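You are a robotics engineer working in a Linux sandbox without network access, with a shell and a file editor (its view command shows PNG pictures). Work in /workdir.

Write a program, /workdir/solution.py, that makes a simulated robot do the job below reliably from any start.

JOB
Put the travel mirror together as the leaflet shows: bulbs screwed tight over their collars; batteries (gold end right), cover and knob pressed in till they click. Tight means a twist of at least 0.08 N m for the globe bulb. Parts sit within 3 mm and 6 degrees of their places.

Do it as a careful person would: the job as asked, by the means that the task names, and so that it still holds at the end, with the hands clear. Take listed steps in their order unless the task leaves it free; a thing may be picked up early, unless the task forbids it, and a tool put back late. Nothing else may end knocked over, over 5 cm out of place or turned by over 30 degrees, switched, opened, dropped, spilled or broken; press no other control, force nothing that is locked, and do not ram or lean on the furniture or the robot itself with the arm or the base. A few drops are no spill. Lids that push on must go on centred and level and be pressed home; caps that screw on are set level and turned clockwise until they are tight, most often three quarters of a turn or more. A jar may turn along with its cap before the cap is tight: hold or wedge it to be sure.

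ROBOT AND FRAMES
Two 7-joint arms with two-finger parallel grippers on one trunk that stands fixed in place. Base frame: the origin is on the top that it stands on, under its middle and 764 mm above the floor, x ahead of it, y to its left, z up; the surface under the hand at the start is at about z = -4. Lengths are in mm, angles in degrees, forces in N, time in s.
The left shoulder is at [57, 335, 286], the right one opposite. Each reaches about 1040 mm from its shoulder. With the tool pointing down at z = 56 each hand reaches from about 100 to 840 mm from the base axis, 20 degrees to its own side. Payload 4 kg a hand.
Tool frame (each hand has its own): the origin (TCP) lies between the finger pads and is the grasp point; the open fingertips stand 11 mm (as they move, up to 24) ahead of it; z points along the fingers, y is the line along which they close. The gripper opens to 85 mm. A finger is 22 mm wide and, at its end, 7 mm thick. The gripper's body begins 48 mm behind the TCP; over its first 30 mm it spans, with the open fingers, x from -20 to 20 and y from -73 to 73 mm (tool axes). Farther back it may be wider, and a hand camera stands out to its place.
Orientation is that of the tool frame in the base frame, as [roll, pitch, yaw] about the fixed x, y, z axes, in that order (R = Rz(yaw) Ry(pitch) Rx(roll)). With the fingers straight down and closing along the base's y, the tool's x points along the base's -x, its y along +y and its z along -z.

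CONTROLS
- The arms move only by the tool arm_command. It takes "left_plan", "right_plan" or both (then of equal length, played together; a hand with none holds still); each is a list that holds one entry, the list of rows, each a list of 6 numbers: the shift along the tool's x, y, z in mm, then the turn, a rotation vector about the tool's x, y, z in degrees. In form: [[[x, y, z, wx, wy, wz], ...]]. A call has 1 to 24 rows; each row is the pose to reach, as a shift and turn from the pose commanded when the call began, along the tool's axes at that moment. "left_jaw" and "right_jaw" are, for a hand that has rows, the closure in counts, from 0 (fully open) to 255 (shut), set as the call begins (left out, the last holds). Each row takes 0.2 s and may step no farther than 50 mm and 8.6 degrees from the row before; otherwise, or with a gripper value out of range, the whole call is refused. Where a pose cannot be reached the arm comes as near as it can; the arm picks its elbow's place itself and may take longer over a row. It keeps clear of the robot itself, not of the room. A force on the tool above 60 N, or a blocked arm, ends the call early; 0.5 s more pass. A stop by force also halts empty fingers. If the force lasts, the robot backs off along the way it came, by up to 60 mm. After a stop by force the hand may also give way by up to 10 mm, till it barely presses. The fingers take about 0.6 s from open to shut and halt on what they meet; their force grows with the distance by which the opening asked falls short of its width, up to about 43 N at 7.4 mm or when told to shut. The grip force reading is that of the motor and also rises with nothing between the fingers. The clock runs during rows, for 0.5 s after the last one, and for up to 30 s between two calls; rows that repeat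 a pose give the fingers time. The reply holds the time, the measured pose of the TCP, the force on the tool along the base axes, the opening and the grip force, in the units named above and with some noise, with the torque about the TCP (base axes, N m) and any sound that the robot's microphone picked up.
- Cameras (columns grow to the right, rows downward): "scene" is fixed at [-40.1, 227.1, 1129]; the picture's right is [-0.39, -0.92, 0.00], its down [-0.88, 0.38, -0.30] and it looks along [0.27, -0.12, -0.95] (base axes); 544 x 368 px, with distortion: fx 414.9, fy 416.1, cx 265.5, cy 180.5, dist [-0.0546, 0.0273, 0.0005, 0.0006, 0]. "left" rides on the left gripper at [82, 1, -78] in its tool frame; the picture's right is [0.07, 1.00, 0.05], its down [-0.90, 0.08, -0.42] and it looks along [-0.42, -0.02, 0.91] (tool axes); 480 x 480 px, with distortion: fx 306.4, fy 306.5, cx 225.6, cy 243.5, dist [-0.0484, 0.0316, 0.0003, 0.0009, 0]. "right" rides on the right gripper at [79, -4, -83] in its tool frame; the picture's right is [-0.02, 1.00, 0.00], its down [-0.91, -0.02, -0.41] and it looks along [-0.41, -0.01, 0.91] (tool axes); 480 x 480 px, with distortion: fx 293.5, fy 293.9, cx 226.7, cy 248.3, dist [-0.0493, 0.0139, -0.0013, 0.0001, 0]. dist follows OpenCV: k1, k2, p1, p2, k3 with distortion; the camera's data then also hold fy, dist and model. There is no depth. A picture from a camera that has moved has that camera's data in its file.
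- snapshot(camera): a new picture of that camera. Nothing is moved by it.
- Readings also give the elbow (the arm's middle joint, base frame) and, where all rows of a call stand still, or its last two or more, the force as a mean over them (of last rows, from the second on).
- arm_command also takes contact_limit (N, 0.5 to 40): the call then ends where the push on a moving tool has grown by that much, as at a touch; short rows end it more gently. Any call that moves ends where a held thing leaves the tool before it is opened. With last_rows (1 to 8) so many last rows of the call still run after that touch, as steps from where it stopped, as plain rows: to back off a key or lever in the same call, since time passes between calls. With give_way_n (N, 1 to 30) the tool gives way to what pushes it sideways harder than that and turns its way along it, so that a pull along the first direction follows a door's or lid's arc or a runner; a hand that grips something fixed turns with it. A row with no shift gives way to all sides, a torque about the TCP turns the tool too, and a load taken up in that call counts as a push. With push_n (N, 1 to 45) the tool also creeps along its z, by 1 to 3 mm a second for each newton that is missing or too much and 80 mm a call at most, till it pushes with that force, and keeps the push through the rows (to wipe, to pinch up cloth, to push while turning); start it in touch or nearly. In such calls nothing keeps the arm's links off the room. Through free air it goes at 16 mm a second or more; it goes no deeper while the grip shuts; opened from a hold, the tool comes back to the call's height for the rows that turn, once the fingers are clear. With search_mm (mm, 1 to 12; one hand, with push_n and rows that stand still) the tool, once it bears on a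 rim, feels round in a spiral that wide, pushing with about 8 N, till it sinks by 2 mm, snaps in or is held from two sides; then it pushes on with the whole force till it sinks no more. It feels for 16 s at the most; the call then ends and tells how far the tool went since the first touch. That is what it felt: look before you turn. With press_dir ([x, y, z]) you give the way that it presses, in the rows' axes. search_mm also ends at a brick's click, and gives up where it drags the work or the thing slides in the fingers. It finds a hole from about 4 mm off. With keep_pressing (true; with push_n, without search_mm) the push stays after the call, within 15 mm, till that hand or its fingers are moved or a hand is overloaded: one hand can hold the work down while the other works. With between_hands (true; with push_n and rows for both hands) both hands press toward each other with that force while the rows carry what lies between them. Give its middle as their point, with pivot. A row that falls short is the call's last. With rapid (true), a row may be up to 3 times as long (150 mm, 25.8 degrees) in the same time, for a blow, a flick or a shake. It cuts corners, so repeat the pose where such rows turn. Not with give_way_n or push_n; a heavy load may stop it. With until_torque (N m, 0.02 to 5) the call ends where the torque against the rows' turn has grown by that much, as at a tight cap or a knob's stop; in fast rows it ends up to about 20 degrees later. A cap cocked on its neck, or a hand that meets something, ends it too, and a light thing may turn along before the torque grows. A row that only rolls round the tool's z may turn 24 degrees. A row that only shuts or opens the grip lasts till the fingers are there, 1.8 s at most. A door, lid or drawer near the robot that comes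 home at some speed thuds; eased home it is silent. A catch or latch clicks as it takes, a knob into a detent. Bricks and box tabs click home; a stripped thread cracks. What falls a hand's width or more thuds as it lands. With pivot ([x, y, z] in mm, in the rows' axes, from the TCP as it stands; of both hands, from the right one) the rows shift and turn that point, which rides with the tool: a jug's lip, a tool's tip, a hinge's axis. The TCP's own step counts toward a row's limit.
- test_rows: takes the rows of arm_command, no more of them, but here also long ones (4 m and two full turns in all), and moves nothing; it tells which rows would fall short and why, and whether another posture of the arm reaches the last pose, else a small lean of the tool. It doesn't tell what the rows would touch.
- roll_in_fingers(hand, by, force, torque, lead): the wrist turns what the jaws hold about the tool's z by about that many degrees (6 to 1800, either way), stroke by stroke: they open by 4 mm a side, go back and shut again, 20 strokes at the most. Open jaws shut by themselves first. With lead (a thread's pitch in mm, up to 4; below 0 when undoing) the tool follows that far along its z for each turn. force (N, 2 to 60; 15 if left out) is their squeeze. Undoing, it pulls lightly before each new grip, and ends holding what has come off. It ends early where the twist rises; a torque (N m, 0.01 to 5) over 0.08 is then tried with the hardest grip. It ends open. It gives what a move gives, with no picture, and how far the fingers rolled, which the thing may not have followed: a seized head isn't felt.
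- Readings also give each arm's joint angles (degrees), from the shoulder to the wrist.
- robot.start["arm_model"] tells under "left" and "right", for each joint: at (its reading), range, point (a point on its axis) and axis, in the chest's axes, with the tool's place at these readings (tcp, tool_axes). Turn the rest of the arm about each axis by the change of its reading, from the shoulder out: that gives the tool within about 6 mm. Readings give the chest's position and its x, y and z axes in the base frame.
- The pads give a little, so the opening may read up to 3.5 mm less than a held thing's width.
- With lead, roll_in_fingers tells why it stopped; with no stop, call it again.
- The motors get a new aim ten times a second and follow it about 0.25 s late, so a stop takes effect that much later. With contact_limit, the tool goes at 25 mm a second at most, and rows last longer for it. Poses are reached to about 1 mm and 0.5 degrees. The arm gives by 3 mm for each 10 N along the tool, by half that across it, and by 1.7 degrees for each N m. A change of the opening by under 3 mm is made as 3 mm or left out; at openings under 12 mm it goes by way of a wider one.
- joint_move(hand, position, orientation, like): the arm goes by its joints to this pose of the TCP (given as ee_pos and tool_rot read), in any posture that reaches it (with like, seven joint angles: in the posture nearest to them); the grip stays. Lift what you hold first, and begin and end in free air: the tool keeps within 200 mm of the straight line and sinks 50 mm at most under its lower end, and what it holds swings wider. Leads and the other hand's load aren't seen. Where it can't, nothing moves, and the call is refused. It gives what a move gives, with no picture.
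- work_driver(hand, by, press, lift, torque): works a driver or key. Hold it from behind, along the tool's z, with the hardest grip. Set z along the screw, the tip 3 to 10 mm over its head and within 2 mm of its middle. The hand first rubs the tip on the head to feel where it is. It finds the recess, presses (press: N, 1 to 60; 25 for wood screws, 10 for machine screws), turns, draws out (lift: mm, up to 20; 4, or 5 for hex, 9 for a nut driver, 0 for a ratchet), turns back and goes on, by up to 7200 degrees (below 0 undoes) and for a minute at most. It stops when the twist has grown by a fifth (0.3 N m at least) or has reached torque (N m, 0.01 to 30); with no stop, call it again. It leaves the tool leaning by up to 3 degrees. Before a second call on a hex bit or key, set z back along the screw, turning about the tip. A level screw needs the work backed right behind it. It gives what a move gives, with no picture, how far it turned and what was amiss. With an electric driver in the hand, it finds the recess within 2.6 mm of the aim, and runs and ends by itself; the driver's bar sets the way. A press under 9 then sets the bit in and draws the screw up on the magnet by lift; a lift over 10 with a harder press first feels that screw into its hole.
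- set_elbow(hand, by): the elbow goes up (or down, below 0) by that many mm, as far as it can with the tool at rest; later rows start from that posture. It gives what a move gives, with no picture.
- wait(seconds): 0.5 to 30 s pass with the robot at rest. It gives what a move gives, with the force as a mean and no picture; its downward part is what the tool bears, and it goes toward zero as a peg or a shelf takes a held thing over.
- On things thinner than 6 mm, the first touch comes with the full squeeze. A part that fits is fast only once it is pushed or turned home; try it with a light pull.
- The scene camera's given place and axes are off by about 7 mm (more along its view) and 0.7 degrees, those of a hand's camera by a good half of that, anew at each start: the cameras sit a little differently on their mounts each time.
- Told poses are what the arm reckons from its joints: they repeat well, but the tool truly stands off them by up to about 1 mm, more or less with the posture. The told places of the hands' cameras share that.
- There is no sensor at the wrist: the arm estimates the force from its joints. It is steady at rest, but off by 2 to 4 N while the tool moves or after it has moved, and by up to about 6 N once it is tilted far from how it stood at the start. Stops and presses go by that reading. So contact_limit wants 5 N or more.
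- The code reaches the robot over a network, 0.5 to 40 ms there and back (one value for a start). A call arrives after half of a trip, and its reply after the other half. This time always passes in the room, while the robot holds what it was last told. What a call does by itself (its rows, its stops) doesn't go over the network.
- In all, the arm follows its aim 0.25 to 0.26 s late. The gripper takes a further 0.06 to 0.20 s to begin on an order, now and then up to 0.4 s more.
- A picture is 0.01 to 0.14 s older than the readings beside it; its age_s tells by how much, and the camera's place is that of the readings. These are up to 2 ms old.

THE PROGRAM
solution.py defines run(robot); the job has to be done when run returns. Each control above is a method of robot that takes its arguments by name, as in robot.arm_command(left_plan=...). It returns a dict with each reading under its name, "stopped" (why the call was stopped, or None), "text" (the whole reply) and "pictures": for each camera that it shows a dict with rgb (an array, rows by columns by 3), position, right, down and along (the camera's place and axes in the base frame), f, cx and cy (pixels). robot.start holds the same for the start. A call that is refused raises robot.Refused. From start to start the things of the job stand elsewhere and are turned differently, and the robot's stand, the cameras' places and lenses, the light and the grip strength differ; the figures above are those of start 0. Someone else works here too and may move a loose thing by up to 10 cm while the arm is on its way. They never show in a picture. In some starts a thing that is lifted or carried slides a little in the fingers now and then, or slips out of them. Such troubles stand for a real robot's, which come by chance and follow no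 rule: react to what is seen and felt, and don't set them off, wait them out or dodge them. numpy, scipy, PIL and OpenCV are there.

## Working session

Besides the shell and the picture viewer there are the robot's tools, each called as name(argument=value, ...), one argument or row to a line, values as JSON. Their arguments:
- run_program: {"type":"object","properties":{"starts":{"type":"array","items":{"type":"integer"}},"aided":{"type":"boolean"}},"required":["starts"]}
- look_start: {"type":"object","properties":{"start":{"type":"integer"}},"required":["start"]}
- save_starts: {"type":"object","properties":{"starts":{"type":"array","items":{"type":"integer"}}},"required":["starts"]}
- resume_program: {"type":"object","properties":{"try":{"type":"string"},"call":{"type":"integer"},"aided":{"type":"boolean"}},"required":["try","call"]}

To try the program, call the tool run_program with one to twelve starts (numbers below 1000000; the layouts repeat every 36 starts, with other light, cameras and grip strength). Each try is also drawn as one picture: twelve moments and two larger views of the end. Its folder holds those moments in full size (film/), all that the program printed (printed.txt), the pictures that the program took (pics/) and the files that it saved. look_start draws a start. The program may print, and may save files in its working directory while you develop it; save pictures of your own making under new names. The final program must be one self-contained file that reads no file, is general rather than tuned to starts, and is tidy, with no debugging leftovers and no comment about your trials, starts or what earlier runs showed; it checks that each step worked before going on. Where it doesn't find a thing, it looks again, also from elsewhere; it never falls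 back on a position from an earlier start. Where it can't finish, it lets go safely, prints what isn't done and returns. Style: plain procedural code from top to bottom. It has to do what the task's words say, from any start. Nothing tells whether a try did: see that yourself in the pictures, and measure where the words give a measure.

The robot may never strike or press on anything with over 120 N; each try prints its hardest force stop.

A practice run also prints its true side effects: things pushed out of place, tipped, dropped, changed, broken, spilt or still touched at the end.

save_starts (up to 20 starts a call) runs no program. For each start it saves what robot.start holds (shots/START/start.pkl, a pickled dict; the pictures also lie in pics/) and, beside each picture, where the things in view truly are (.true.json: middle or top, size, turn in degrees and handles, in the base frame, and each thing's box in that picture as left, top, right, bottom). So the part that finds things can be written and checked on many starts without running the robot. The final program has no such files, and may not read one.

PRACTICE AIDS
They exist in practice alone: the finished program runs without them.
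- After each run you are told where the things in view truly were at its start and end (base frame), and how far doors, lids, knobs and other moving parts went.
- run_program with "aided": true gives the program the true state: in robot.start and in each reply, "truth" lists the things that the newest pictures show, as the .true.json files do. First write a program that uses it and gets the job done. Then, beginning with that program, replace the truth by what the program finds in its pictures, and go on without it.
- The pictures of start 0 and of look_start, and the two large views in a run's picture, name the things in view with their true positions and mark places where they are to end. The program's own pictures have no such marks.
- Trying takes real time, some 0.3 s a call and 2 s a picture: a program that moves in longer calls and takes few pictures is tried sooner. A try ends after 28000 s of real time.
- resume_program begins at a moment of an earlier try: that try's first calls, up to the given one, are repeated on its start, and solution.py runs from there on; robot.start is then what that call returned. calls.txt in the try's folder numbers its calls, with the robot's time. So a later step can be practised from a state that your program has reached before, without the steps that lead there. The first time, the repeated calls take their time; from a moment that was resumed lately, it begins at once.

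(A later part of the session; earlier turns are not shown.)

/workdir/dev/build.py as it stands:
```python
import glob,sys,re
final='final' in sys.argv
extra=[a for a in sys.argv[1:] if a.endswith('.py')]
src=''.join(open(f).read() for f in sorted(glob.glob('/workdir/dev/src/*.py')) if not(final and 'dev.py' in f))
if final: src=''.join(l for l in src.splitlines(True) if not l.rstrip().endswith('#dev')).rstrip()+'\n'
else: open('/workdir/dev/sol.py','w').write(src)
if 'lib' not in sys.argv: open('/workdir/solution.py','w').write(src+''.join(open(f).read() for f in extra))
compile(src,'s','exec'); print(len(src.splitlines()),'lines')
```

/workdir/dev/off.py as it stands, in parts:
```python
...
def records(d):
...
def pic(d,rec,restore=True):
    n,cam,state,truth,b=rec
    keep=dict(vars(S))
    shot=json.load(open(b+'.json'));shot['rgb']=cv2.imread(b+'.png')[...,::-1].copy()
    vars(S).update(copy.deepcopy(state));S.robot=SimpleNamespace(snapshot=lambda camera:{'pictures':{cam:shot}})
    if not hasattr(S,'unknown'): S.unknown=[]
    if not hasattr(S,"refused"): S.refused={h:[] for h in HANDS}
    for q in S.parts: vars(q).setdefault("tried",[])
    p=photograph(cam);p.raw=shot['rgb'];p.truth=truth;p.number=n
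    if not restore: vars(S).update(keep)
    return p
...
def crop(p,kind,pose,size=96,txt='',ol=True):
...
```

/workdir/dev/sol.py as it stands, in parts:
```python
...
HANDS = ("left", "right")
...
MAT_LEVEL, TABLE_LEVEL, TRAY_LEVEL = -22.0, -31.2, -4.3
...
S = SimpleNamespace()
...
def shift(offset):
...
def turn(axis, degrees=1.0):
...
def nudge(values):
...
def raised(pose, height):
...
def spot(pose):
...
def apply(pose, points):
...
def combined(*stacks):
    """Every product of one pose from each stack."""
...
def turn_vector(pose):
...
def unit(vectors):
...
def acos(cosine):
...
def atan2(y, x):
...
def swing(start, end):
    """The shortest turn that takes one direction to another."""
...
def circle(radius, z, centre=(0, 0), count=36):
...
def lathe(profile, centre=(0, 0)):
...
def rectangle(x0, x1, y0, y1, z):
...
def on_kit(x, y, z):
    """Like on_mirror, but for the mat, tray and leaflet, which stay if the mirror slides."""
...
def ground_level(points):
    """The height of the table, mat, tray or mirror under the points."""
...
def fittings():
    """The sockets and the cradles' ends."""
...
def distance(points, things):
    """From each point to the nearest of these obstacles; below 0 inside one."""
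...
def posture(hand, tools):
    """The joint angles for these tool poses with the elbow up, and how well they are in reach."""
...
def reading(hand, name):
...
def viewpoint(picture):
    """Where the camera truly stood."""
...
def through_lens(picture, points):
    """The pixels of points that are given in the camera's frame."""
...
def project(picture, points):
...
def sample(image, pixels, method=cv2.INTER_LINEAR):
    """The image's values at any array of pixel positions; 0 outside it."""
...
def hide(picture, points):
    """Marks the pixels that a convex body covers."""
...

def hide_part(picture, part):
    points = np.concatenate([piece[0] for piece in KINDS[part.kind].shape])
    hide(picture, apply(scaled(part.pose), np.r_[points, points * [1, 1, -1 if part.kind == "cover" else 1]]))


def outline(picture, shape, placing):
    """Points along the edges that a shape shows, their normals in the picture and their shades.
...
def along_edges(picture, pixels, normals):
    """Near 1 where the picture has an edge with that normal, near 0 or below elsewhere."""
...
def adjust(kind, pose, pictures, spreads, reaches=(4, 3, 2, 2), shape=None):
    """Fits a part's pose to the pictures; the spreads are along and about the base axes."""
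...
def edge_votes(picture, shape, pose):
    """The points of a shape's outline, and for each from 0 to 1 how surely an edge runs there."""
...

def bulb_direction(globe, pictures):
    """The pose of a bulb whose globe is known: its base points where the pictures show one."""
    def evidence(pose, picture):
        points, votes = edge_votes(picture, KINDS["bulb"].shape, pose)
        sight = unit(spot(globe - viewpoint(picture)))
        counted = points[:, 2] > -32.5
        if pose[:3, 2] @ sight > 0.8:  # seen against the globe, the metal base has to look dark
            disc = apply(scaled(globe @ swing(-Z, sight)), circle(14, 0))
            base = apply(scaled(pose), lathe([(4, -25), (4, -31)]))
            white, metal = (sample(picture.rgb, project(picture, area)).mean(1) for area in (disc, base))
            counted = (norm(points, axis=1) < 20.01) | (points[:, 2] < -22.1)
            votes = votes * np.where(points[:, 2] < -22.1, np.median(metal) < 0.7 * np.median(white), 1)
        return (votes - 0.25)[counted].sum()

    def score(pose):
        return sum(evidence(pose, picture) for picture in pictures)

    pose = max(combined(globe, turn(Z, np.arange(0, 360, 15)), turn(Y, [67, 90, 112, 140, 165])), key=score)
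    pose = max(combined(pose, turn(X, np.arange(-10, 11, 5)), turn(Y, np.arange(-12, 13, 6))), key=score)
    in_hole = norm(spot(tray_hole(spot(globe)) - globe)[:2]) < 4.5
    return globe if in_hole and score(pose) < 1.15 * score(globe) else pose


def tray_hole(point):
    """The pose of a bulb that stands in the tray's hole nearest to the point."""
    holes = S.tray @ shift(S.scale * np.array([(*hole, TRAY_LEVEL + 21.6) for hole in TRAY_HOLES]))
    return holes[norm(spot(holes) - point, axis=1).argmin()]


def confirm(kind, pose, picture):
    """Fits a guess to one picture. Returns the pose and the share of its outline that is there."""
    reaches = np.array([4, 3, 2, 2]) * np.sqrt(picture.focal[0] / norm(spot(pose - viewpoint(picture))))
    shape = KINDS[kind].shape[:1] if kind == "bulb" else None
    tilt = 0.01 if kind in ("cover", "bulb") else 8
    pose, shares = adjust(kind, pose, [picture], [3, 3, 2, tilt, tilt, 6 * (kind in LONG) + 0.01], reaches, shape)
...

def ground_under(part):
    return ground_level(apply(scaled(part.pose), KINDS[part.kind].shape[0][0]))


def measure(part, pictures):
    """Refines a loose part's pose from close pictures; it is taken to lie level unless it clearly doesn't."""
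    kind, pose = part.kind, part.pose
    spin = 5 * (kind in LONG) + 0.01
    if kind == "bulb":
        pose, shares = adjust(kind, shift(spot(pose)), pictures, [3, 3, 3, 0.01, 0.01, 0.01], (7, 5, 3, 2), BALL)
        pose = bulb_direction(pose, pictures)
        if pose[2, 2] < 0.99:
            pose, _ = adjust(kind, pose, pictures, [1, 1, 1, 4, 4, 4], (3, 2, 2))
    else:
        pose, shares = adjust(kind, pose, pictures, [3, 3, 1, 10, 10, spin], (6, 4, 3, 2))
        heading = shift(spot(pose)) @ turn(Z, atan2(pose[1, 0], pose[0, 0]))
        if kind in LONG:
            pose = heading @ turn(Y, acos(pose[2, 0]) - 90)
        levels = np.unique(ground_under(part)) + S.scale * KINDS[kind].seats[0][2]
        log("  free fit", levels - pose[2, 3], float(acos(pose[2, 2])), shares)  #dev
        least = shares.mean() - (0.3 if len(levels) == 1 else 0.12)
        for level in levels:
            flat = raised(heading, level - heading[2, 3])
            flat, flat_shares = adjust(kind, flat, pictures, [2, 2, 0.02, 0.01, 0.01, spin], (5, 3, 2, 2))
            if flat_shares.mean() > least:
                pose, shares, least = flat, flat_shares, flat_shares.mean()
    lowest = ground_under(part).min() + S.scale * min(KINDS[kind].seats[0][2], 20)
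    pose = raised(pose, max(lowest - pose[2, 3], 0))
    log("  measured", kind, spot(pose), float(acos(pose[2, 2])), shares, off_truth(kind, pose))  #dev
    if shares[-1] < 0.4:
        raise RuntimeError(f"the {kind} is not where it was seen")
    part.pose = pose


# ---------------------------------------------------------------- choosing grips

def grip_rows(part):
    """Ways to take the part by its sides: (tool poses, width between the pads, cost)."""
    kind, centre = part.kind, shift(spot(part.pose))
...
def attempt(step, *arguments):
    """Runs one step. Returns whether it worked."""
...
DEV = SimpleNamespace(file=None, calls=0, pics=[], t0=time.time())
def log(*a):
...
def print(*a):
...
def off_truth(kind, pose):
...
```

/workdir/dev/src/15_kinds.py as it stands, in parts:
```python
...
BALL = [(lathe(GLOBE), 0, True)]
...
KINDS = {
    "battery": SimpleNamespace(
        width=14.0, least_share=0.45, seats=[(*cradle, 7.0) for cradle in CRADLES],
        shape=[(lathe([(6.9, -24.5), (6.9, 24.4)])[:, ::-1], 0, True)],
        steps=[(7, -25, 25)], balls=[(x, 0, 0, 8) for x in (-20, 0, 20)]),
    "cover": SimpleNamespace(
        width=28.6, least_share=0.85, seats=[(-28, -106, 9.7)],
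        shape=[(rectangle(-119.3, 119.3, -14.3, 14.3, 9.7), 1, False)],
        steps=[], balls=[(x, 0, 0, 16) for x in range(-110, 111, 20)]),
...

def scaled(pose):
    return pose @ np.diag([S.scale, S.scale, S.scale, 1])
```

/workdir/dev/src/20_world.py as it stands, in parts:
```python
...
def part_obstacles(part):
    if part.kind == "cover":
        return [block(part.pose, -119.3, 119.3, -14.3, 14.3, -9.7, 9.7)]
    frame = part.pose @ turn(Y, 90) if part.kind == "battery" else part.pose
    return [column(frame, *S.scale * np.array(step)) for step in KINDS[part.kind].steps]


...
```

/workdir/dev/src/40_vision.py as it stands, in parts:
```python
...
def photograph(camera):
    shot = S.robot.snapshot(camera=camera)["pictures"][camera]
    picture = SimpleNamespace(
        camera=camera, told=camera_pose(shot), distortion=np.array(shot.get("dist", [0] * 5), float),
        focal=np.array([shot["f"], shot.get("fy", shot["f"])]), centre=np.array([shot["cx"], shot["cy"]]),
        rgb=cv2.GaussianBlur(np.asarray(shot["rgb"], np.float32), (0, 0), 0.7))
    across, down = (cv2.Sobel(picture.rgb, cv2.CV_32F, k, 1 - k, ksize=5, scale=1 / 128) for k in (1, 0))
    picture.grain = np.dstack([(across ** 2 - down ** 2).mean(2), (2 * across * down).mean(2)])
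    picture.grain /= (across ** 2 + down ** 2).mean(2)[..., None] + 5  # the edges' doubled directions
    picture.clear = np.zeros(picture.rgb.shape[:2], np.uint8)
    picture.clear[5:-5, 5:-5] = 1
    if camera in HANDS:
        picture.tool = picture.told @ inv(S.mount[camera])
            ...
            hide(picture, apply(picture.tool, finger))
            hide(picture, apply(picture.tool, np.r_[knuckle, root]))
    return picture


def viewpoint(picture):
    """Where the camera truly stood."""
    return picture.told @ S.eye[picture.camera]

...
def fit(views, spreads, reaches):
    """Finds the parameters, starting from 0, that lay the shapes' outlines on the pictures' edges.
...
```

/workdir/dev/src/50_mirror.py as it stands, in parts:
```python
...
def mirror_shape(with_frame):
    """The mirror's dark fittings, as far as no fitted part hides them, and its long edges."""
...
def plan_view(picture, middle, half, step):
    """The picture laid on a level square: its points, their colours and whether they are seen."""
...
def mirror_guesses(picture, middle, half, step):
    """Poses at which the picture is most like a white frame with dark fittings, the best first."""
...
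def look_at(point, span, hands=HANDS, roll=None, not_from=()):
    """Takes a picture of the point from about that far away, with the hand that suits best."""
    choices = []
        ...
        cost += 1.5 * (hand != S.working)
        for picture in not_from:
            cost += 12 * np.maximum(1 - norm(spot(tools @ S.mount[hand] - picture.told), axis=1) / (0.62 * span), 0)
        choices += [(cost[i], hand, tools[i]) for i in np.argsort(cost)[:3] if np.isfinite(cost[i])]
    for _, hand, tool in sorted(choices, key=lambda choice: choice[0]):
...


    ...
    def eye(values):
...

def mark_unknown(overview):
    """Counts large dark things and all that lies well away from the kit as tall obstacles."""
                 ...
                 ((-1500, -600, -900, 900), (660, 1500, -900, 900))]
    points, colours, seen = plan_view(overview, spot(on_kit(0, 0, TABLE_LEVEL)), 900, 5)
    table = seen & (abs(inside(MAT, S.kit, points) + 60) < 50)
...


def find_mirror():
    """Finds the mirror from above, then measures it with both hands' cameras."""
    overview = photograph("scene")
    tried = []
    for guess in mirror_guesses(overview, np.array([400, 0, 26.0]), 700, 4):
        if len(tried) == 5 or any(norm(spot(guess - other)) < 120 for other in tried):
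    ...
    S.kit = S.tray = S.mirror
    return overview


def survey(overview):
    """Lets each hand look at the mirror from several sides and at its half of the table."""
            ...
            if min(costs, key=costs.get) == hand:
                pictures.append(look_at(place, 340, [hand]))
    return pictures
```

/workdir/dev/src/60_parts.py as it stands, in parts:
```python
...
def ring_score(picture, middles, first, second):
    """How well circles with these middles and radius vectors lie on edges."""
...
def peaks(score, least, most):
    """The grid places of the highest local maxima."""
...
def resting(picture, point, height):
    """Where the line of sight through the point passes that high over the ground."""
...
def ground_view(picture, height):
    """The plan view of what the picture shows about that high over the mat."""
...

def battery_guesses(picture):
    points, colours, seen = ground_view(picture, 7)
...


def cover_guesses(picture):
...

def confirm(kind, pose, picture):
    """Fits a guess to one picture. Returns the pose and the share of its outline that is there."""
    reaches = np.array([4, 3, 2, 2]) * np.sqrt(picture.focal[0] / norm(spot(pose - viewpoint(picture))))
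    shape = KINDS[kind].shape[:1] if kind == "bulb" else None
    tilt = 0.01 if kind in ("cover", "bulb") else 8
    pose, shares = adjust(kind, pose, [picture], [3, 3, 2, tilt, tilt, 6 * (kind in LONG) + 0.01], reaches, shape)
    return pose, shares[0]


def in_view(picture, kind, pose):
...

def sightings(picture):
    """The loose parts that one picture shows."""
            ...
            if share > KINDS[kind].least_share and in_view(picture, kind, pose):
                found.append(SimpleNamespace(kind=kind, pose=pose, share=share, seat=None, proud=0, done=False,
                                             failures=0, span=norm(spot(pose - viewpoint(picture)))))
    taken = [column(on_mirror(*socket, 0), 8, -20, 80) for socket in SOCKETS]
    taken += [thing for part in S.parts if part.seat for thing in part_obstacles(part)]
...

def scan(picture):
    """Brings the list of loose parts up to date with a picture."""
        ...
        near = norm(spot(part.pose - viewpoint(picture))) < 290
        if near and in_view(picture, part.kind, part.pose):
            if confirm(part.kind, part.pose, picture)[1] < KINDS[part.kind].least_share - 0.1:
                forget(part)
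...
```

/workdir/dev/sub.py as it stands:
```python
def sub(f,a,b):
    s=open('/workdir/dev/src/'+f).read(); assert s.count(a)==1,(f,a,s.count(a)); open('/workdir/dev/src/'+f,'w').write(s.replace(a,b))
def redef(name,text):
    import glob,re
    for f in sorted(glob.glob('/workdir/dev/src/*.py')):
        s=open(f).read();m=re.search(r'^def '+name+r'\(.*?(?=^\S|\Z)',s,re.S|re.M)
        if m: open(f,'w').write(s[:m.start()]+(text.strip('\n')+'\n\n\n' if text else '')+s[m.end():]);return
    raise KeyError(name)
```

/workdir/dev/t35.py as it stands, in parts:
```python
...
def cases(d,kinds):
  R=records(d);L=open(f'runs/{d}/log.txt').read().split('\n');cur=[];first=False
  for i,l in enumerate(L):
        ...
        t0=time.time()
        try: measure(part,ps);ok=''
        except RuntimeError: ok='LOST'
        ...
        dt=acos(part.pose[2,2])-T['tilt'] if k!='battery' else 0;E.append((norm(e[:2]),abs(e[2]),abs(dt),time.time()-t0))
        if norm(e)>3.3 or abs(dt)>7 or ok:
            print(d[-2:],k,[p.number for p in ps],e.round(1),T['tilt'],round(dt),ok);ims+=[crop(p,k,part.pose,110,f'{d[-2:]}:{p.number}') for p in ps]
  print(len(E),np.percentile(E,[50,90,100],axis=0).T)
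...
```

View /workdir/v/a.png

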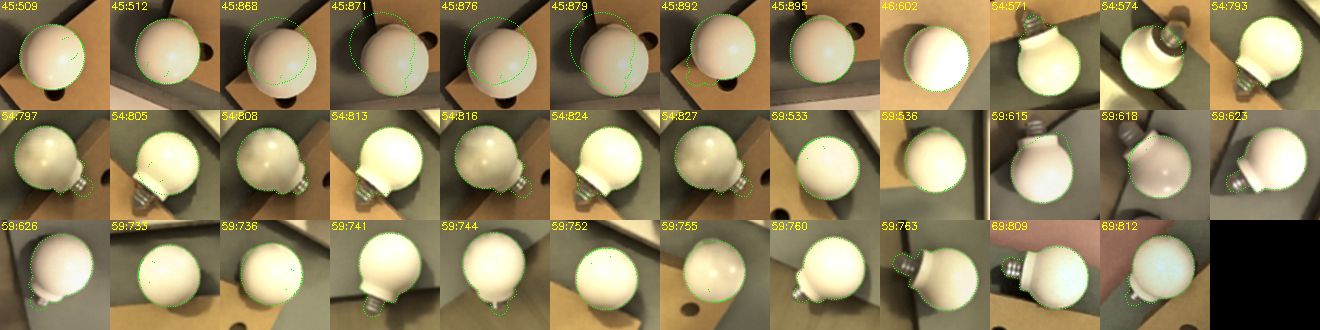

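```bash
cd /workdir/dev; export OMP_NUM_THREADS=1; python3 - <<'E'
from sub import *
sub('15_kinds.py','''def scaled(pose):
    return pose @ np.diag([S.scale, S.scale, S.scale, 1])
''','''def scaled(pose):
    return pose @ np.diag([S.scale, S.scale, S.scale, 1])


def surface(kind, poses):
    """Points that span a part at these poses."""
    return apply(scaled(poses), np.concatenate([points for points, _, _ in KINDS[kind].shape]))


def over_ground(kind, poses):
    points = surface(kind, poses)
    return (points[..., 2] - ground_level(points)).min(-1)
''')
sub('15_kinds.py','''shape=[(rectangle(-119.3, 119.3, -14.3, 14.3, 9.7), 1, False)],''','''shape=[(rectangle(*COVER, 9.7), 0, False), (rectangle(*COVER, -9.7)[::-1], 0, False)],''')
sub('15_kinds.py','''LONG = ''','''COVER = (-119.3, 119.3, -14.3, 14.3)
LONG = ''')
sub('20_world.py','-119.3, 119.3, -14.3, 14.3, -9.7','*COVER, -9.7')
redef('hide_part','''
def hide_part(picture, part):
    hide(picture, surface(part.kind, part.pose))
''')
redef('bulb_direction','''
def bulb_direction(globe, pictures):
    """The pose of a bulb whose globe is known: its base points where the pictures show one."""
    def evidence(pose, picture):
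        points, votes = edge_votes(picture, KINDS["bulb"].shape, pose)
        sight = unit(spot(globe - viewpoint(picture)))
        metal = points[:, 2] < -22.1
        counted = points[:, 2] > -32.5
        if pose[:3, 2] @ sight > 0.8:  # seen against the globe, the metal base has to look dark
            disc = apply(scaled(globe @ swing(-Z, sight)), circle(14, 0))
            base = apply(scaled(pose), lathe([(4, -25), (4, -31)]))
            white, dark = (np.median(sample(picture.rgb, project(picture, area))) for area in (disc, base))
            counted = metal | (norm(points, axis=1) < 20.01)
            votes = np.where(metal & (dark > 0.7 * white), -0.5, votes)
        return (votes - np.where(metal, 0.15, 0.25))[counted].sum()

    def score(pose):
        return sum(evidence(pose, picture) for picture in pictures)

    def sunk(heading):
        """The pose in which the base, pointing that way, has sunk to the ground."""
        poses = globe @ turn(Z, heading) @ turn(Y, np.arange(140, 29, -2))
        return poses[np.argmax(np.r_[over_ground("bulb", poses[1:]) < min(over_ground("bulb", poses[0]), 0) - 0.5, True])]

    heading = max(np.arange(0, 360, 10), key=lambda heading: score(sunk(heading)))
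    resting_pose = max((sunk(heading + change) for change in np.arange(-8, 9, 2)), key=score)
    in_hole = norm(spot(tray_hole(spot(globe)) - globe)[:2]) < 4.5
    if (in_hole or over_ground("bulb", globe) > -4) and score(resting_pose) < 1.15 * score(globe):
        return globe
    wedged = max(combined(globe, turn(Z, np.arange(0, 360, 20)), turn(Y, [67, 90, 112, 140, 165])), key=score)
    wedged = max(combined(wedged, turn(X, np.arange(-10, 11, 5)), turn(Y, np.arange(-12, 13, 6))), key=score)
    log("  direction", float(acos(resting_pose[2, 2])), float(acos(wedged[2, 2])), float(score(wedged) / score(resting_pose)))  #dev
    return wedged if score(wedged) > 1.2 * score(resting_pose) else resting_pose
''')
redef('ground_under','''
def on_an_edge(part):
    """Whether the part lies at a step in the ground."""
    return np.ptp(ground_level(surface(part.kind, shift(circle(5, 0, count=4)) @ part.pose))) > 1


def settled(kind, poses, picture):
    """The poses, moved along the picture's line of sight until they rest on the ground."""
    for _ in range(2):
        sight = spot(poses - viewpoint(picture))
        poses = shift(-sight * (over_ground(kind, poses) / sight[:, 2])[:, None]) @ poses
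    return poses
''')
redef('measure','''
def measure(part, pictures):
    """Refines a loose part's pose from close pictures. Returns the share of its outline that they show."""
    kind, pose = part.kind, part.pose
    sight = spot(pose - viewpoint(pictures[0]))
    spin = 5 * (kind in LONG) + 0.01

    def best_fit(starts, spreads, shape=None):
        return max((adjust(kind, start, pictures, spreads, (7, 5, 3, 2), shape) for start in starts),
                   key=lambda result: result[1].mean())

    if kind == "bulb":
        starts = shift(spot(pose) + np.outer([0, 8, -8, 16], sight / sight[2]))
        pose, shares = best_fit(starts[:1] if len(pictures) == 1 else starts, [3, 3, 3, 0.01, 0.01, 0.01], BALL)
        pose = bulb_direction(pose, pictures)
    else:
        level = shift(spot(pose)) @ turn(Z, atan2(pose[1, 0], pose[0, 0]))
        heights = np.unique(ground_level(surface(kind, level))) + S.scale * KINDS[kind].seats[0][2] - pose[2, 3]
        flat = best_fit(shift(np.outer(heights, sight / sight[2])) @ level, [2, 2, 0.02, 0.01, 0.01, spin])
        tilts = {"battery": turn(Y, [0, -12, 12, -24, 24]), "cover": turn(Y, [0, -4, 4, -8, 8])}.get(
            kind, turn(circle(1, 0, count=12), [22, 90]).reshape(-1, 4, 4))
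        starts = [pose, *settled(kind, level @ tilts, pictures[0])] if flat[1].mean() < 0.9 else [pose]
        pose, shares = best_fit(starts, [3, 3, 1 + 2 * (len(pictures) > 1), 6, 6, 6])
        log("  free fit", float(over_ground(kind, pose)), float(acos(pose[2, 2])), shares, "flat", flat[1])  #dev
        if flat[1].mean() > shares.mean() - (0.08 if on_an_edge(part) else 0.2):
            pose, shares = flat
        elif kind == "battery":
            pose = shift(spot(pose)) @ turn(Z, atan2(pose[1, 0], pose[0, 0])) @ turn(Y, acos(pose[2, 0]) - 90)
    lowest = ground_level(surface(kind, pose)).min() + S.scale * min(KINDS[kind].seats[0][2], 20)
    log("  measured", kind, spot(pose), float(acos(pose[2, 2])), shares, off_truth(kind, pose))  #dev
    if shares[-1] > 0.4:
        part.pose = raised(pose, max(lowest - pose[2, 3], 0))
    return shares[-1]
''')
E
python3 build.py lib; cd ..; sed -i "s/try: measure(part,ps);ok=''/lines=[];sol.log=lambda *a: lines.append(a);ok='' if measure(part,ps)>.4 else 'LOST'/; /except RuntimeError: ok/d; s/round(dt),ok)/round(dt),ok,*[np.round(x,2) for x in lines[0][1:] if not isinstance(x,str)])/" dev/t35.py; sed -i "s/if norm(e)>3.3 or abs(dt)>7 or ok:/if norm(e)>3.3 or abs(dt)>7 or ok or k=='bulb' and 'dir' in lines[0][0] and lines[0][3]>1.15:/" dev/t35.py; python3 dev/t35.py bulb runs/017* & python3 dev/t35.py battery,cover,knob,collar runs/017* > /tmp/o2; wait; cat /tmp/o2
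```

```text
1794 lines
36 bulb [474, 477] [-1.4  1.6 -2.7] 90 -24  66.0 79.34 1.1
36 bulb [536, 539] [ 1.   0.4 -2.7] 90 -24  66.0 90.0 1.08
36 bulb [607, 610] [ 0.5 -0.7 -0.5] 90 0  66.0 90.0 1.23
42 bulb [505, 508] [  7.4  -1.6 -11.8] 167 -113  54.0 165.0 1.12
42 bulb [513, 516] [-0.9 -0.  -1.7] 90 -24  66.0 90.0 1.07
42 bulb [533, 536] [-1.9  2.1 -0.5] 67 -17  50.0 67.0 1.13
42 bulb [619, 622] [-1.4  0.7 -2.8] 90 -24  66.0 79.08 1.09
42 bulb [701, 704] [ 1.2 -0.7 -1.7] 90 -24  66.0 79.34 1.14
42 bulb [856, 859] [-0.1 -0.2 -1. ] 165 0  106.0 165.0 1.32
42 bulb [864, 867] [-0.6  0.2  1.4] 67 0  116.0 67.09 1.22
42 bulb [872, 875] [-0.2 -0.2 -0. ] 165 0  56.0 165.0 1.22
42 bulb [888, 891] [  7.7   1.8 -11.5] 165 -109  56.0 162.04 1.09
42 bulb [904, 907] [  7.7   2.  -11.6] 165 -109  56.0 165.0 1.11
42 bulb [912, 915] [-0.9  2.1  0.1] 67 -11  56.0 67.09 1.16
42 bulb [920, 923] [  7.7   1.9 -11.6] 165 -109  56.0 165.0 1.08
42 bulb [936, 939] [  7.7   2.1 -11.2] 165 -109  56.0 165.0 1.11
45 bulb [517, 520] [-0.9 -0.2 -0.2] 90 0  132.0 90.0 1.28
45 bulb [607, 610] [-0.4  0.8 -3.1] 90 -24  66.0 90.0 1.17
45 bulb [685, 688] [-1.1 -1.4 -2.1] 90 -24  66.0 90.0 1.18
46 bulb [560, 563] [-0.   0.   1.6] 90 0  66.0 90.0 1.22
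46 bulb [581, 585] [ 0.3 -1.3  1.6] 90 0  66.0 90.0 1.22
46 bulb [602] [ 0.6 -0.4  3.4] 0 0  [340.61 385.61  42.3 ] 0.0 [1.]
46 bulb [648, 651] [-1.2 -1.7 -3.3] 90 -24  66.0 90.0 1.18
54 bulb [441, 444] [1.1 0.3 1.7] 101 13  114.0 99.92 1.13
54 bulb [571, 574] [-0.  -1.4  1.3] 102 10  112.0 112.0 1.0
54 bulb [644, 647] [-0.3  0.4 -0.7] 90 -6  64.0 84.0 1.24
54 bulb [793, 797] [-0.  -0.7  0.9] 102 12  114.0 100.0 1.03
54 bulb [805, 808] [ 0.  -0.8  1.4] 102 8  110.0 112.0 1.0
54 bulb [813, 816] [ 0.  -0.8  1.1] 102 10  112.0 100.0 1.01
54 bulb [824, 827] [ 0.2 -0.6  1.4] 102 10  112.0 112.0 1.0
59 bulb [547, 550] [-1.1  1.7 -4.1] 90 -32  58.0 84.0 1.19
59 bulb [615, 618] [ 0.  -1.1 -2.8] 90 -24  66.0 79.34 1.14
59 bulb [623, 626] [ 1.6 -0.6 -2.9] 90 -24  66.0 102.0 1.16
59 bulb [741, 744] [-0.4 -1.8 -2.7] 90 -26  64.0 105.92 1.07
59 bulb [760, 763] [-1.  -1.5 -2.8] 90 -24  66.0 146.0 1.02
64 bulb [407, 410] [-1.3 -0.3 -2.3] 90 -24  66.0 79.0 1.08
64 bulb [491, 494] [ 2.2  1.  -1.3] 90 -24  66.0 84.0 1.17
64 bulb [596, 599] [ 0.7 -0.7  0.9] 90 0  66.0 90.0 1.21
64 bulb [671, 674] [-0.  0.  3.] 90 8  98.0 127.18 0.85
69 bulb [788, 791] [-0.9  1.1 -3.7] 90 -24  66.0 84.0 1.11
69 bulb [809, 812] [ 0.3 -0.6  3.1] 90 24  114.0 102.0 1.04
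69 bulb [894, 897] [ 1.7  1.6 -0.1] 66 -8  58.0 67.0 1.01
134 [[  0.82   1.97   7.99]
 [  1.07   2.86  11.77]
 [  0.    24.   113.  ]
 [  0.63   0.68   0.71]]
46 battery [65, 68] [-0.9  1.6  3. ] 28 0  0.55 20.18 [0.88 0.96] [0.67 0.49]
132 [[0.84 1.71 2.44]
 [0.74 1.77 3.04]
 [0.   0.   6.06]
 [0.04 0.19 0.38]]
```

```bash
cd /workdir/dev; export OMP_NUM_THREADS=1; python3 - <<'E'
from sub import *
sub('60_parts.py','''    def sunk(heading):
        """The pose in which the base, pointing that way, has sunk to the ground."""
        poses = globe @ turn(Z, heading) @ turn(Y, np.arange(140, 29, -2))
        return poses[np.argmax(np.r_[over_ground("bulb", poses[1:]) < min(over_ground("bulb", poses[0]), 0) - 0.5, True])]

    heading = max(np.arange(0, 360, 10), key=lambda heading: score(sunk(heading)))
    resting_pose = max((sunk(heading + change) for change in np.arange(-8, 9, 2)), key=score)
    in_hole = norm(spot(tray_hole(spot(globe)) - globe)[:2]) < 4.5
    if (in_hole or over_ground("bulb", globe) > -4) and score(resting_pose) < 1.15 * score(globe):
        return globe
''','''    def at_rest(heading):
        """The poses with the base that way: sunk to the ground, and level if it has room for that."""
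        poses = globe @ turn(Z, heading) @ turn(Y, np.arange(120, 65, -2))
        sunk = np.argmax(np.r_[over_ground("bulb", poses[1:]) < min(over_ground("bulb", poses[0]), 0) - 2, True])
        return poses[[sunk, min(sunk, 15)]]

    lying = max((pose for heading in range(0, 360, 10) for pose in at_rest(heading)), key=score)
    heading = atan2(lying[1, 2], lying[0, 2])
    lying = max((pose for change in range(-6, 7, 2) for pose in at_rest(heading + change)), key=score)
    in_hole = norm(spot(tray_hole(spot(globe)) - globe)[:2]) < 4.5
    if (in_hole or over_ground("bulb", globe) > -4) and score(lying) < 1.15 * score(globe):
        return globe
''')
s=open('src/60_parts.py').read().replace('resting_pose','lying').replace('1.2 * score(lying)','1.07 * score(lying)');open('src/60_parts.py','w').write(s)
E
python3 build.py lib; cd ..; sed -i 's/lines\[0\]\[3\]>1.15/lines[0][3]>1.04/' dev/t35.py; python3 dev/t35.py bulb runs/017*
```

```text
1796 lines
36 bulb [694, 697] [ 0.3  0.2 -1.5] 98 -8  90.0 96.0 1.01
42 bulb [505, 508] [-0.3  0.5 -0.1] 167 -2  66.0 165.0 1.18
42 bulb [856, 859] [-0.1 -0.2 -1. ] 165 0  90.0 165.0 1.29
42 bulb [872, 875] [-0.2 -0.2 -0. ] 165 0  76.0 165.0 1.27
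42 bulb [888, 891] [-0.2  1.3 -0.2] 165 -3  66.0 162.04 1.14
42 bulb [904, 907] [-0.2  0.  -0.1] 165 0  66.0 165.0 1.14
42 bulb [920, 923] [-0.2  0.2 -0.2] 165 0  66.0 165.0 1.13
42 bulb [936, 939] [-0.1  0.2  0.2] 165 0  66.0 165.0 1.14
46 bulb [602] [ 0.6 -0.4  3.4] 0 0  [340.61 385.61  42.3 ] 0.0 [1.]
54 bulb [441, 444] [ 0.9 -0.2 -0.1] 101 -1  110.0 99.92 1.08
54 bulb [571, 574] [-0.2 -1.2  0.8] 102 6  108.0 112.0 1.06
54 bulb [706, 709] [-0.2 -0.1 -0.8] 97 -7  90.0 96.0 1.04
54 bulb [793, 797] [-0.  -0.5  0.4] 102 8  110.0 100.0 1.02
54 bulb [805, 808] [-0.2 -0.3 -1.2] 102 -12  90.0 112.0 1.04
134 [[ 0.7   1.37  2.18]
 [ 0.73  1.83  3.4 ]
 [ 0.    1.   12.  ]
 [ 0.65  0.69  0.74]]
```

View /workdir/v/a.png

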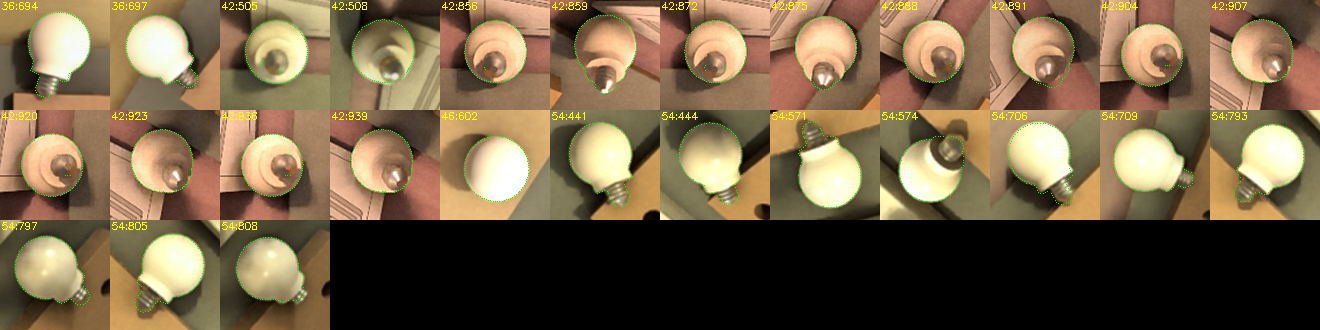

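```bash
cd /workdir; export OMP_NUM_THREADS=1; cat > dev/t36.py <<'E'
from t35 import *
V=[]
for d in ('36','42','45','46','54','59','64','67','69'):
    for k,part,ps in cases('017_start'+d,['bulb']):
        if len(ps)<2: continue
        measure(part,ps)
        if not 60<acos(part.pose[2,2])<100: continue
        for p in ps:
            row=[]
            for r in (5.2,5.8,6.4,7,7.6):
                sh=KINDS['bulb'].shape[:2]+[(lathe([(r,-33),(r,-22)]),0,True)]
                pl=inv(viewpoint(p))@scaled(part.pose);pts,n,s=outline(p,sh,pl);m=(pts[:,2]<-22.1)&(pts[:,2]>-32.5)
                row.append(along_edges(p,through_lens(p,apply(pl,pts)),n)[m].mean() if m.any() else np.nan)
            V.append(row)
print(np.nanmean(V,0),len(V))
E
python3 dev/t36.py
```

```text
[0.34 0.38 0.31 0.23 0.08] 130
```

```bash
cd /workdir/dev; export OMP_NUM_THREADS=1; python3 - <<'E'
from sub import *
sub('60_parts.py','''def battery_guesses(picture):''','''def on_side_guesses(picture, kind):
    """Poses of a collar or knob that lies on its side, with its top toward the camera."""
    radius = KINDS[kind].width / 2
    points, _, seen = ground_view(picture, radius)
    frames = turn(Z, np.arange(0, 180, 15)) @ turn(Y, 90)
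    scores = np.zeros((len(frames), *seen.shape), np.float32)
    for score, frame in zip(scores, frames):
        first, second, axis = S.scale * frame[:3, :3].T
        score[seen] = ring_score(picture, points[seen], radius * first, radius * second)
        step = (4 * axis[1::-1]).round().astype(int)
        score[:] = np.minimum(np.roll(score, step, (0, 1)), np.roll(score, -step, (0, 1)))
    poses = [shift(resting(picture, points[place], radius)) @ frames[scores[:, place[0], place[1]].argmax()]
             for place in peaks(scores.max(0), 0.3, 30)]
    return [pose @ turn(X, 180 * (pose[:3, 2] @ spot(pose - viewpoint(picture)) > 0)) for pose in poses]


def battery_guesses(picture):''')
redef('confirm','''
def confirm(kind, pose, picture):
    """Fits a guess to one picture. Returns the pose and the share of its outline that is there."""
    reaches = np.array([4, 3, 2, 2]) * np.sqrt(picture.focal[0] / norm(spot(pose - viewpoint(picture))))
    shape = KINDS[kind].shape[:1] if kind == "bulb" else None
    spreads = {"bulb": [3, 3, 2, 0.01, 0.01, 0.01], "cover": [6, 6, 6, 2, 2, 6]}.get(kind, [3, 3, 2, 8, 8, 6])
    pose, shares = adjust(kind, pose, [picture], spreads, reaches, shape)
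    return pose, shares[0]
''')
E
python3 build.py lib; cd ..; cat > dev/t37.py <<'E'
from off import *
import re
ims=[];t=0;N=0
for d in sys.argv[2:]:
    d='017_start'+d;R=records(d);L=open(f'runs/{d}/log.txt').read().split('\n')
    ns=[int(L[i-1].split()[0][1:]) for i,l in enumerate(L) if l.startswith('parts') and 'snapshot' in L[i-1]]
    ns=[n for n in ns if R[n][2]['reply'][R[n][1]+'_ee_pos'][2]>170 or n==313][:14]
    for n in ns:
        p=pic(d,R[n]);N+=1
        for k in sys.argv[1].split(','):
            t0=time.time();G=cover_guesses(p) if k=='cover' else on_side_guesses(p,k)
            for g in G:
                pose,sh=confirm(k,g,p)
                if sh>.72 and in_view(p,k,pose):
                    v=edge_votes(p,KINDS[k].shape,pose)[1].mean();ims.append((v,crop(p,k,pose,110,f'{d[-2:]}:{n} {sh:.2f} {v:.2f}',False)))
            t+=time.time()-t0
print(N,len(ims),t/N);ims=[i for _,i in sorted(ims,key=lambda x:-x[0])[:48]];ims+=[ims[0]*0]*(-len(ims)%12);cv2.imwrite(f'v/{sys.argv[1][:3]}.png',np.vstack([np.hstack(ims[i:i+12]) for i in range(0,len(ims),12)]))
E
python3 dev/t37.py collar 42 36 45 69 67 & python3 dev/t37.py cover 42 36 45 69 67 54; wait; python3 -c "
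import cv2,numpy as np
cv2.imwrite('v/a.png',np.vstack([cv2.imread('v/col.png'),cv2.imread('v/cov.png')]))"
```

```text
1812 lines
53 53 0.13766451151865833
50 152 0.6956398010253906
```

View /workdir/v/a.png

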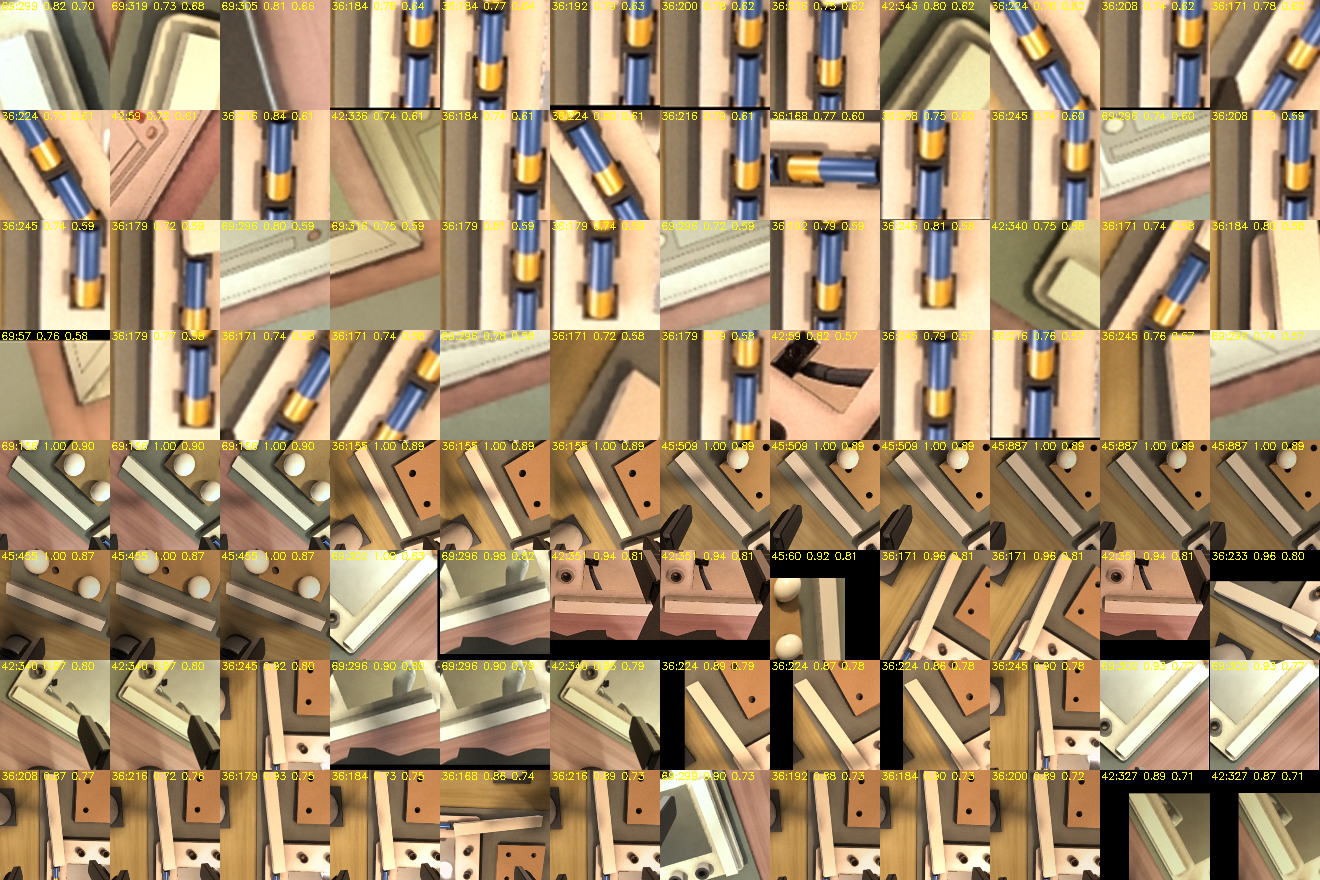

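```bash
cd /workdir; export OMP_NUM_THREADS=1; cat > dev/t38.py <<'E'
from off import *
d='017_start42';R=records(d);ims=[]
for n,r in R.items():
    if n<313: continue
    p=pic(d,r);g=shift([312,-446,7.])
    if not in_view(p,'collar',g) or len(ims)>=12: continue
    res=[confirm('collar',q,p) for q in combined(g,turn(Z,np.arange(0,360,15)),turn(Y,90))]
    pose,sh=max(res,key=lambda x:edge_votes(p,KINDS['collar'].shape,x[0])[1].sum())
    G=on_side_guesses(p,'collar');dd=[norm(spot(q-g)) for q in G]
    print(n,sh,edge_votes(p,KINDS['collar'].shape,pose)[1].mean(),spot(pose),pose[:3,2],np.argmin(dd),min(dd),G[np.argmin(dd)][:3,2])
    ims+=[crop(p,'collar',pose,200,str(n),False),crop(p,'collar',pose,200)]
ims+=[ims[0]*0]*(-len(ims)%6);cv2.imwrite('v/a.png',np.vstack([np.hstack(ims[i:i+6]) for i in range(0,len(ims),6)]))
E
python3 dev/t38.py
```

```text
313 0.6942148760330579 0.44732163128501745 [ 313.26 -446.64    5.95] [-0.9   0.43 -0.02] 14 9.30769222159319 [0.5  0.87 0.  ]
316 0.5420560747663551 0.32359190414746963 [ 308.43 -444.66    6.43] [ 0.5   0.87 -0.  ] 26 10.065384986213719 [0.26 0.97 0.  ]
321 0.7102803738317757 0.4324165022395448 [ 312.92 -445.67    6.61] [-0.89  0.45 -0.04] 14 6.873479553578763 [0. 1. 0.]
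330 0.732824427480916 0.5239986027731798 [ 312.22 -445.88    6.65] [ 0.83 -0.55  0.  ] 9 235.38252749523897 [-1. -0. -0.]
445 0.42276422764227645 0.2915437963588824 [ 312.38 -447.12    6.87] [ 0.28  0.94 -0.18] 7 159.57851374825108 [-0.71  0.71  0.  ]
448 0.5876288659793815 0.41492901677136973 [ 310.38 -446.52    6.97] [ 0.48  0.86 -0.18] 7 5.194350737627657 [0. 1. 0.]
```

View /workdir/v/a.png

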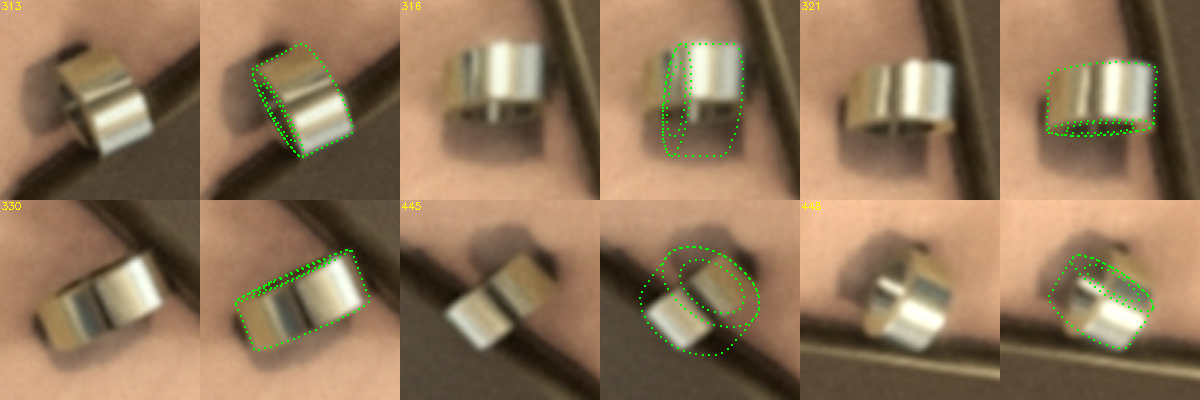

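```bash
cd /workdir/dev; export OMP_NUM_THREADS=1; python3 - <<'E'
from sub import *
redef('on_side_guesses','')
sub('40_vision.py','''            hide(picture, apply(picture.tool, np.r_[knuckle, root]))
''','''            hide(picture, apply(picture.tool, np.r_[knuckle, root]))
    else:
        for hand in HANDS:
            joints = [S.shoulder[hand], reading(hand, "elbow"), posture(hand, S.aim[hand]).wrist, spot(S.aim[hand])]
            for link in zip(joints, joints[1:]):
                hide(picture, np.concatenate([circle(85, 0) + joint for joint in link]))
''')
sub('50_mirror.py','''                pictures.append(look_at(place, 340, [hand]))
    return pictures
''','''                attempt(lambda: pictures.append(look_at(place, 340, [hand])))
    view = S.overview, mirror_shape(True), lambda values: inv(S.overview.told @ nudge(values)) @ scaled(S.mirror)
    S.eye["scene"] = nudge(fit([view], [7, 7, 10, 0.7, 0.7, 0.7], (12, 9, 6, 4, 3, 2))[0])
    log("scene", spot(S.eye["scene"]), turn_vector(S.eye["scene"]), fit([view], [7, 7, 10, 0.7, 0.7, 0.7], (12, 9, 6, 4, 3, 2))[1])  #dev
    mark_unknown()
    for picture in pictures:
        scan(picture)
''')
sub('50_mirror.py','def survey(overview):','def survey():')
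sub('50_mirror.py','def mark_unknown(overview):','def mark_unknown():')
sub('50_mirror.py','plan_view(overview, spot','plan_view(S.overview, spot')
sub('50_mirror.py','''    overview = photograph("scene")
    tried = []
    for guess in mirror_guesses(overview,''','''    S.overview = photograph("scene")
    tried = []
    for guess in mirror_guesses(S.overview,''')
sub('50_mirror.py','mark_unknown(overview)','mark_unknown()')
sub('50_mirror.py','''    return overview
''','')
sub('50_mirror.py','''        for picture in not_from:
            cost += 12 * np.maximum(1 - norm(spot(tools @ S.mount[hand] - picture.told), axis=1) / (0.62 * span), 0)
''','''        for picture in not_from:
            cost += 12 * np.maximum(1 - norm(spot(tools @ S.mount[hand] - picture.told), axis=1) / (0.62 * span), 0)
''')
sub('60_parts.py','''def sightings(picture):''','''def new_part(kind, pose, share, picture):
    return SimpleNamespace(kind=kind, pose=pose, share=share, span=norm(spot(pose - viewpoint(picture))),
                           seat=None, proud=0, done=False, failures=0, looks=[], grips=[])


def on_its_side(part):
    return part.kind in ("collar", "knob") and part.pose[2, 2] < 0.7


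def sightings(picture):''')
sub('60_parts.py','''                found.append(SimpleNamespace(kind=kind, pose=pose, share=share, seat=None, proud=0, done=False,
                                             failures=0, span=norm(spot(pose - viewpoint(picture)))))
''','''                if kind in LONG or distance(spot(pose), fittings()) > 9:
                    found.append(new_part(kind, pose, share, picture))
''')
sub('60_parts.py','''        if near and in_view(picture, part.kind, part.pose):
''','''        if near and in_view(picture, part.kind, part.pose) and not on_its_side(part):
''')
sub('60_parts.py','''        if flat[1].mean() > shares.mean() - (0.08 if on_an_edge(part) else 0.2):''','''        if flat[1].mean() > shares.mean() - (0.08 if on_an_edge(part) or pose[2, 2] < 0.9 else 0.2):''')
sub('60_parts.py','''            kind, turn(circle(1, 0, count=12), [22, 90]).reshape(-1, 4, 4))''','''            kind, turn(circle(22, 0, count=8)))''')
open('src/60_parts.py','a').write('''def changed_spots():
    """Where the scene camera shows a small thing that it didn't show at first, the plainest first."""
    def detail(rgb):
        return cv2.GaussianBlur(abs(rgb - cv2.medianBlur(rgb.astype(np.uint8), 21)).mean(2), (0, 0), 3)

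    now = photograph("scene")
    for part in S.parts:
        hide_part(now, part)
    now.clear &= S.overview.clear
    change = cv2.GaussianBlur(abs(now.rgb - S.overview.rgb).mean(2), (0, 0), 3)
    points, _, seen = plan_view(now, spot(on_kit(0, 0, MAT_LEVEL + 12)), 750, 4)
    score = sample(change * (detail(now.rgb) > detail(S.overview.rgb)), project(now, points)) * seen
    log("changed", *(f"{points[place][:2].round()} {score[place]:.1f}" for place in peaks(score, 5, 12)))  #dev
    return [resting(now, points[place], 15) for place in peaks(score, 9, 6)]


def side_pose(kind, point, pictures):
    """The best pose for a collar or knob on its side near the point, and its share of the outline."""
    ticks = np.arange(-12, 13, 6)
    spots = np.array([point + (x, y, 0) for x in ticks for y in ticks])
    spots[:, 2] = ground_level(spots) + S.scale * KINDS[kind].width / 2
    fits = [adjust(kind, start, pictures, [3, 3, 0.5, 0.01, 0.01, 8], (6, 3, 2))
            for start in combined(shift(spots), turn(Z, np.arange(0, 360, 24)), turn(Y, 90))]
    pose, shares = max(fits, key=lambda result: result[1].mean())
    log("  on its side", spot(pose), pose[:3, 2], shares, off_truth(kind, pose))  #dev
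    return pose, shares.mean()


''')
E
python3 build.py lib; cd ..; cat > dev/t39.py <<'E'
from off import *
d='017_start42';R=records(d);DEV.echo=1
for ns in ((313,316,321),(316,330,448),(313,445,448),(316,445)):
    ps=[pic(d,R[n]) for n in ns]
    for g in ([320,-440,7.],[360,-450,7.]):
        t=time.time();side_pose('collar',np.array(g),ps)
print(time.time()-t)
E
python3 dev/t39.py
```

```text
1842 lines
on its side [ 313.13 -444.59 7.65] [ 0.91 -0.41 0. ] [0.68 0.49 0.65]
on its side [ 359.77 -463.38 7.84] [0.36 0.93 0. ] [0.37 0.32 0.36]
on its side [ 312.76 -445.44 7.71] [-0.88 0.47 0. ] [0.54 0.75 0.56]
on its side [ 360.23 -463.43 7.86] [-0.38 -0.93 -0. ] [0.28 0.23 0.68]
on its side [ 313.39 -445.34 7.43] [ 0.91 -0.42 0. ] [0.73 0.81 0.69]
on its side [ 360.83 -464.64 7.92] [0.71 0.7 0. ] [0.34 0.34 0.63]
on its side [ 313.14 -445.59 7.77] [ 0.9 -0.43 0. ] [0.55 0.77]
on its side [ 353.69 -464.06 8. ] [ 0.62 0.78 -0. ] [0.37 0.39]
2.9562978744506836
```

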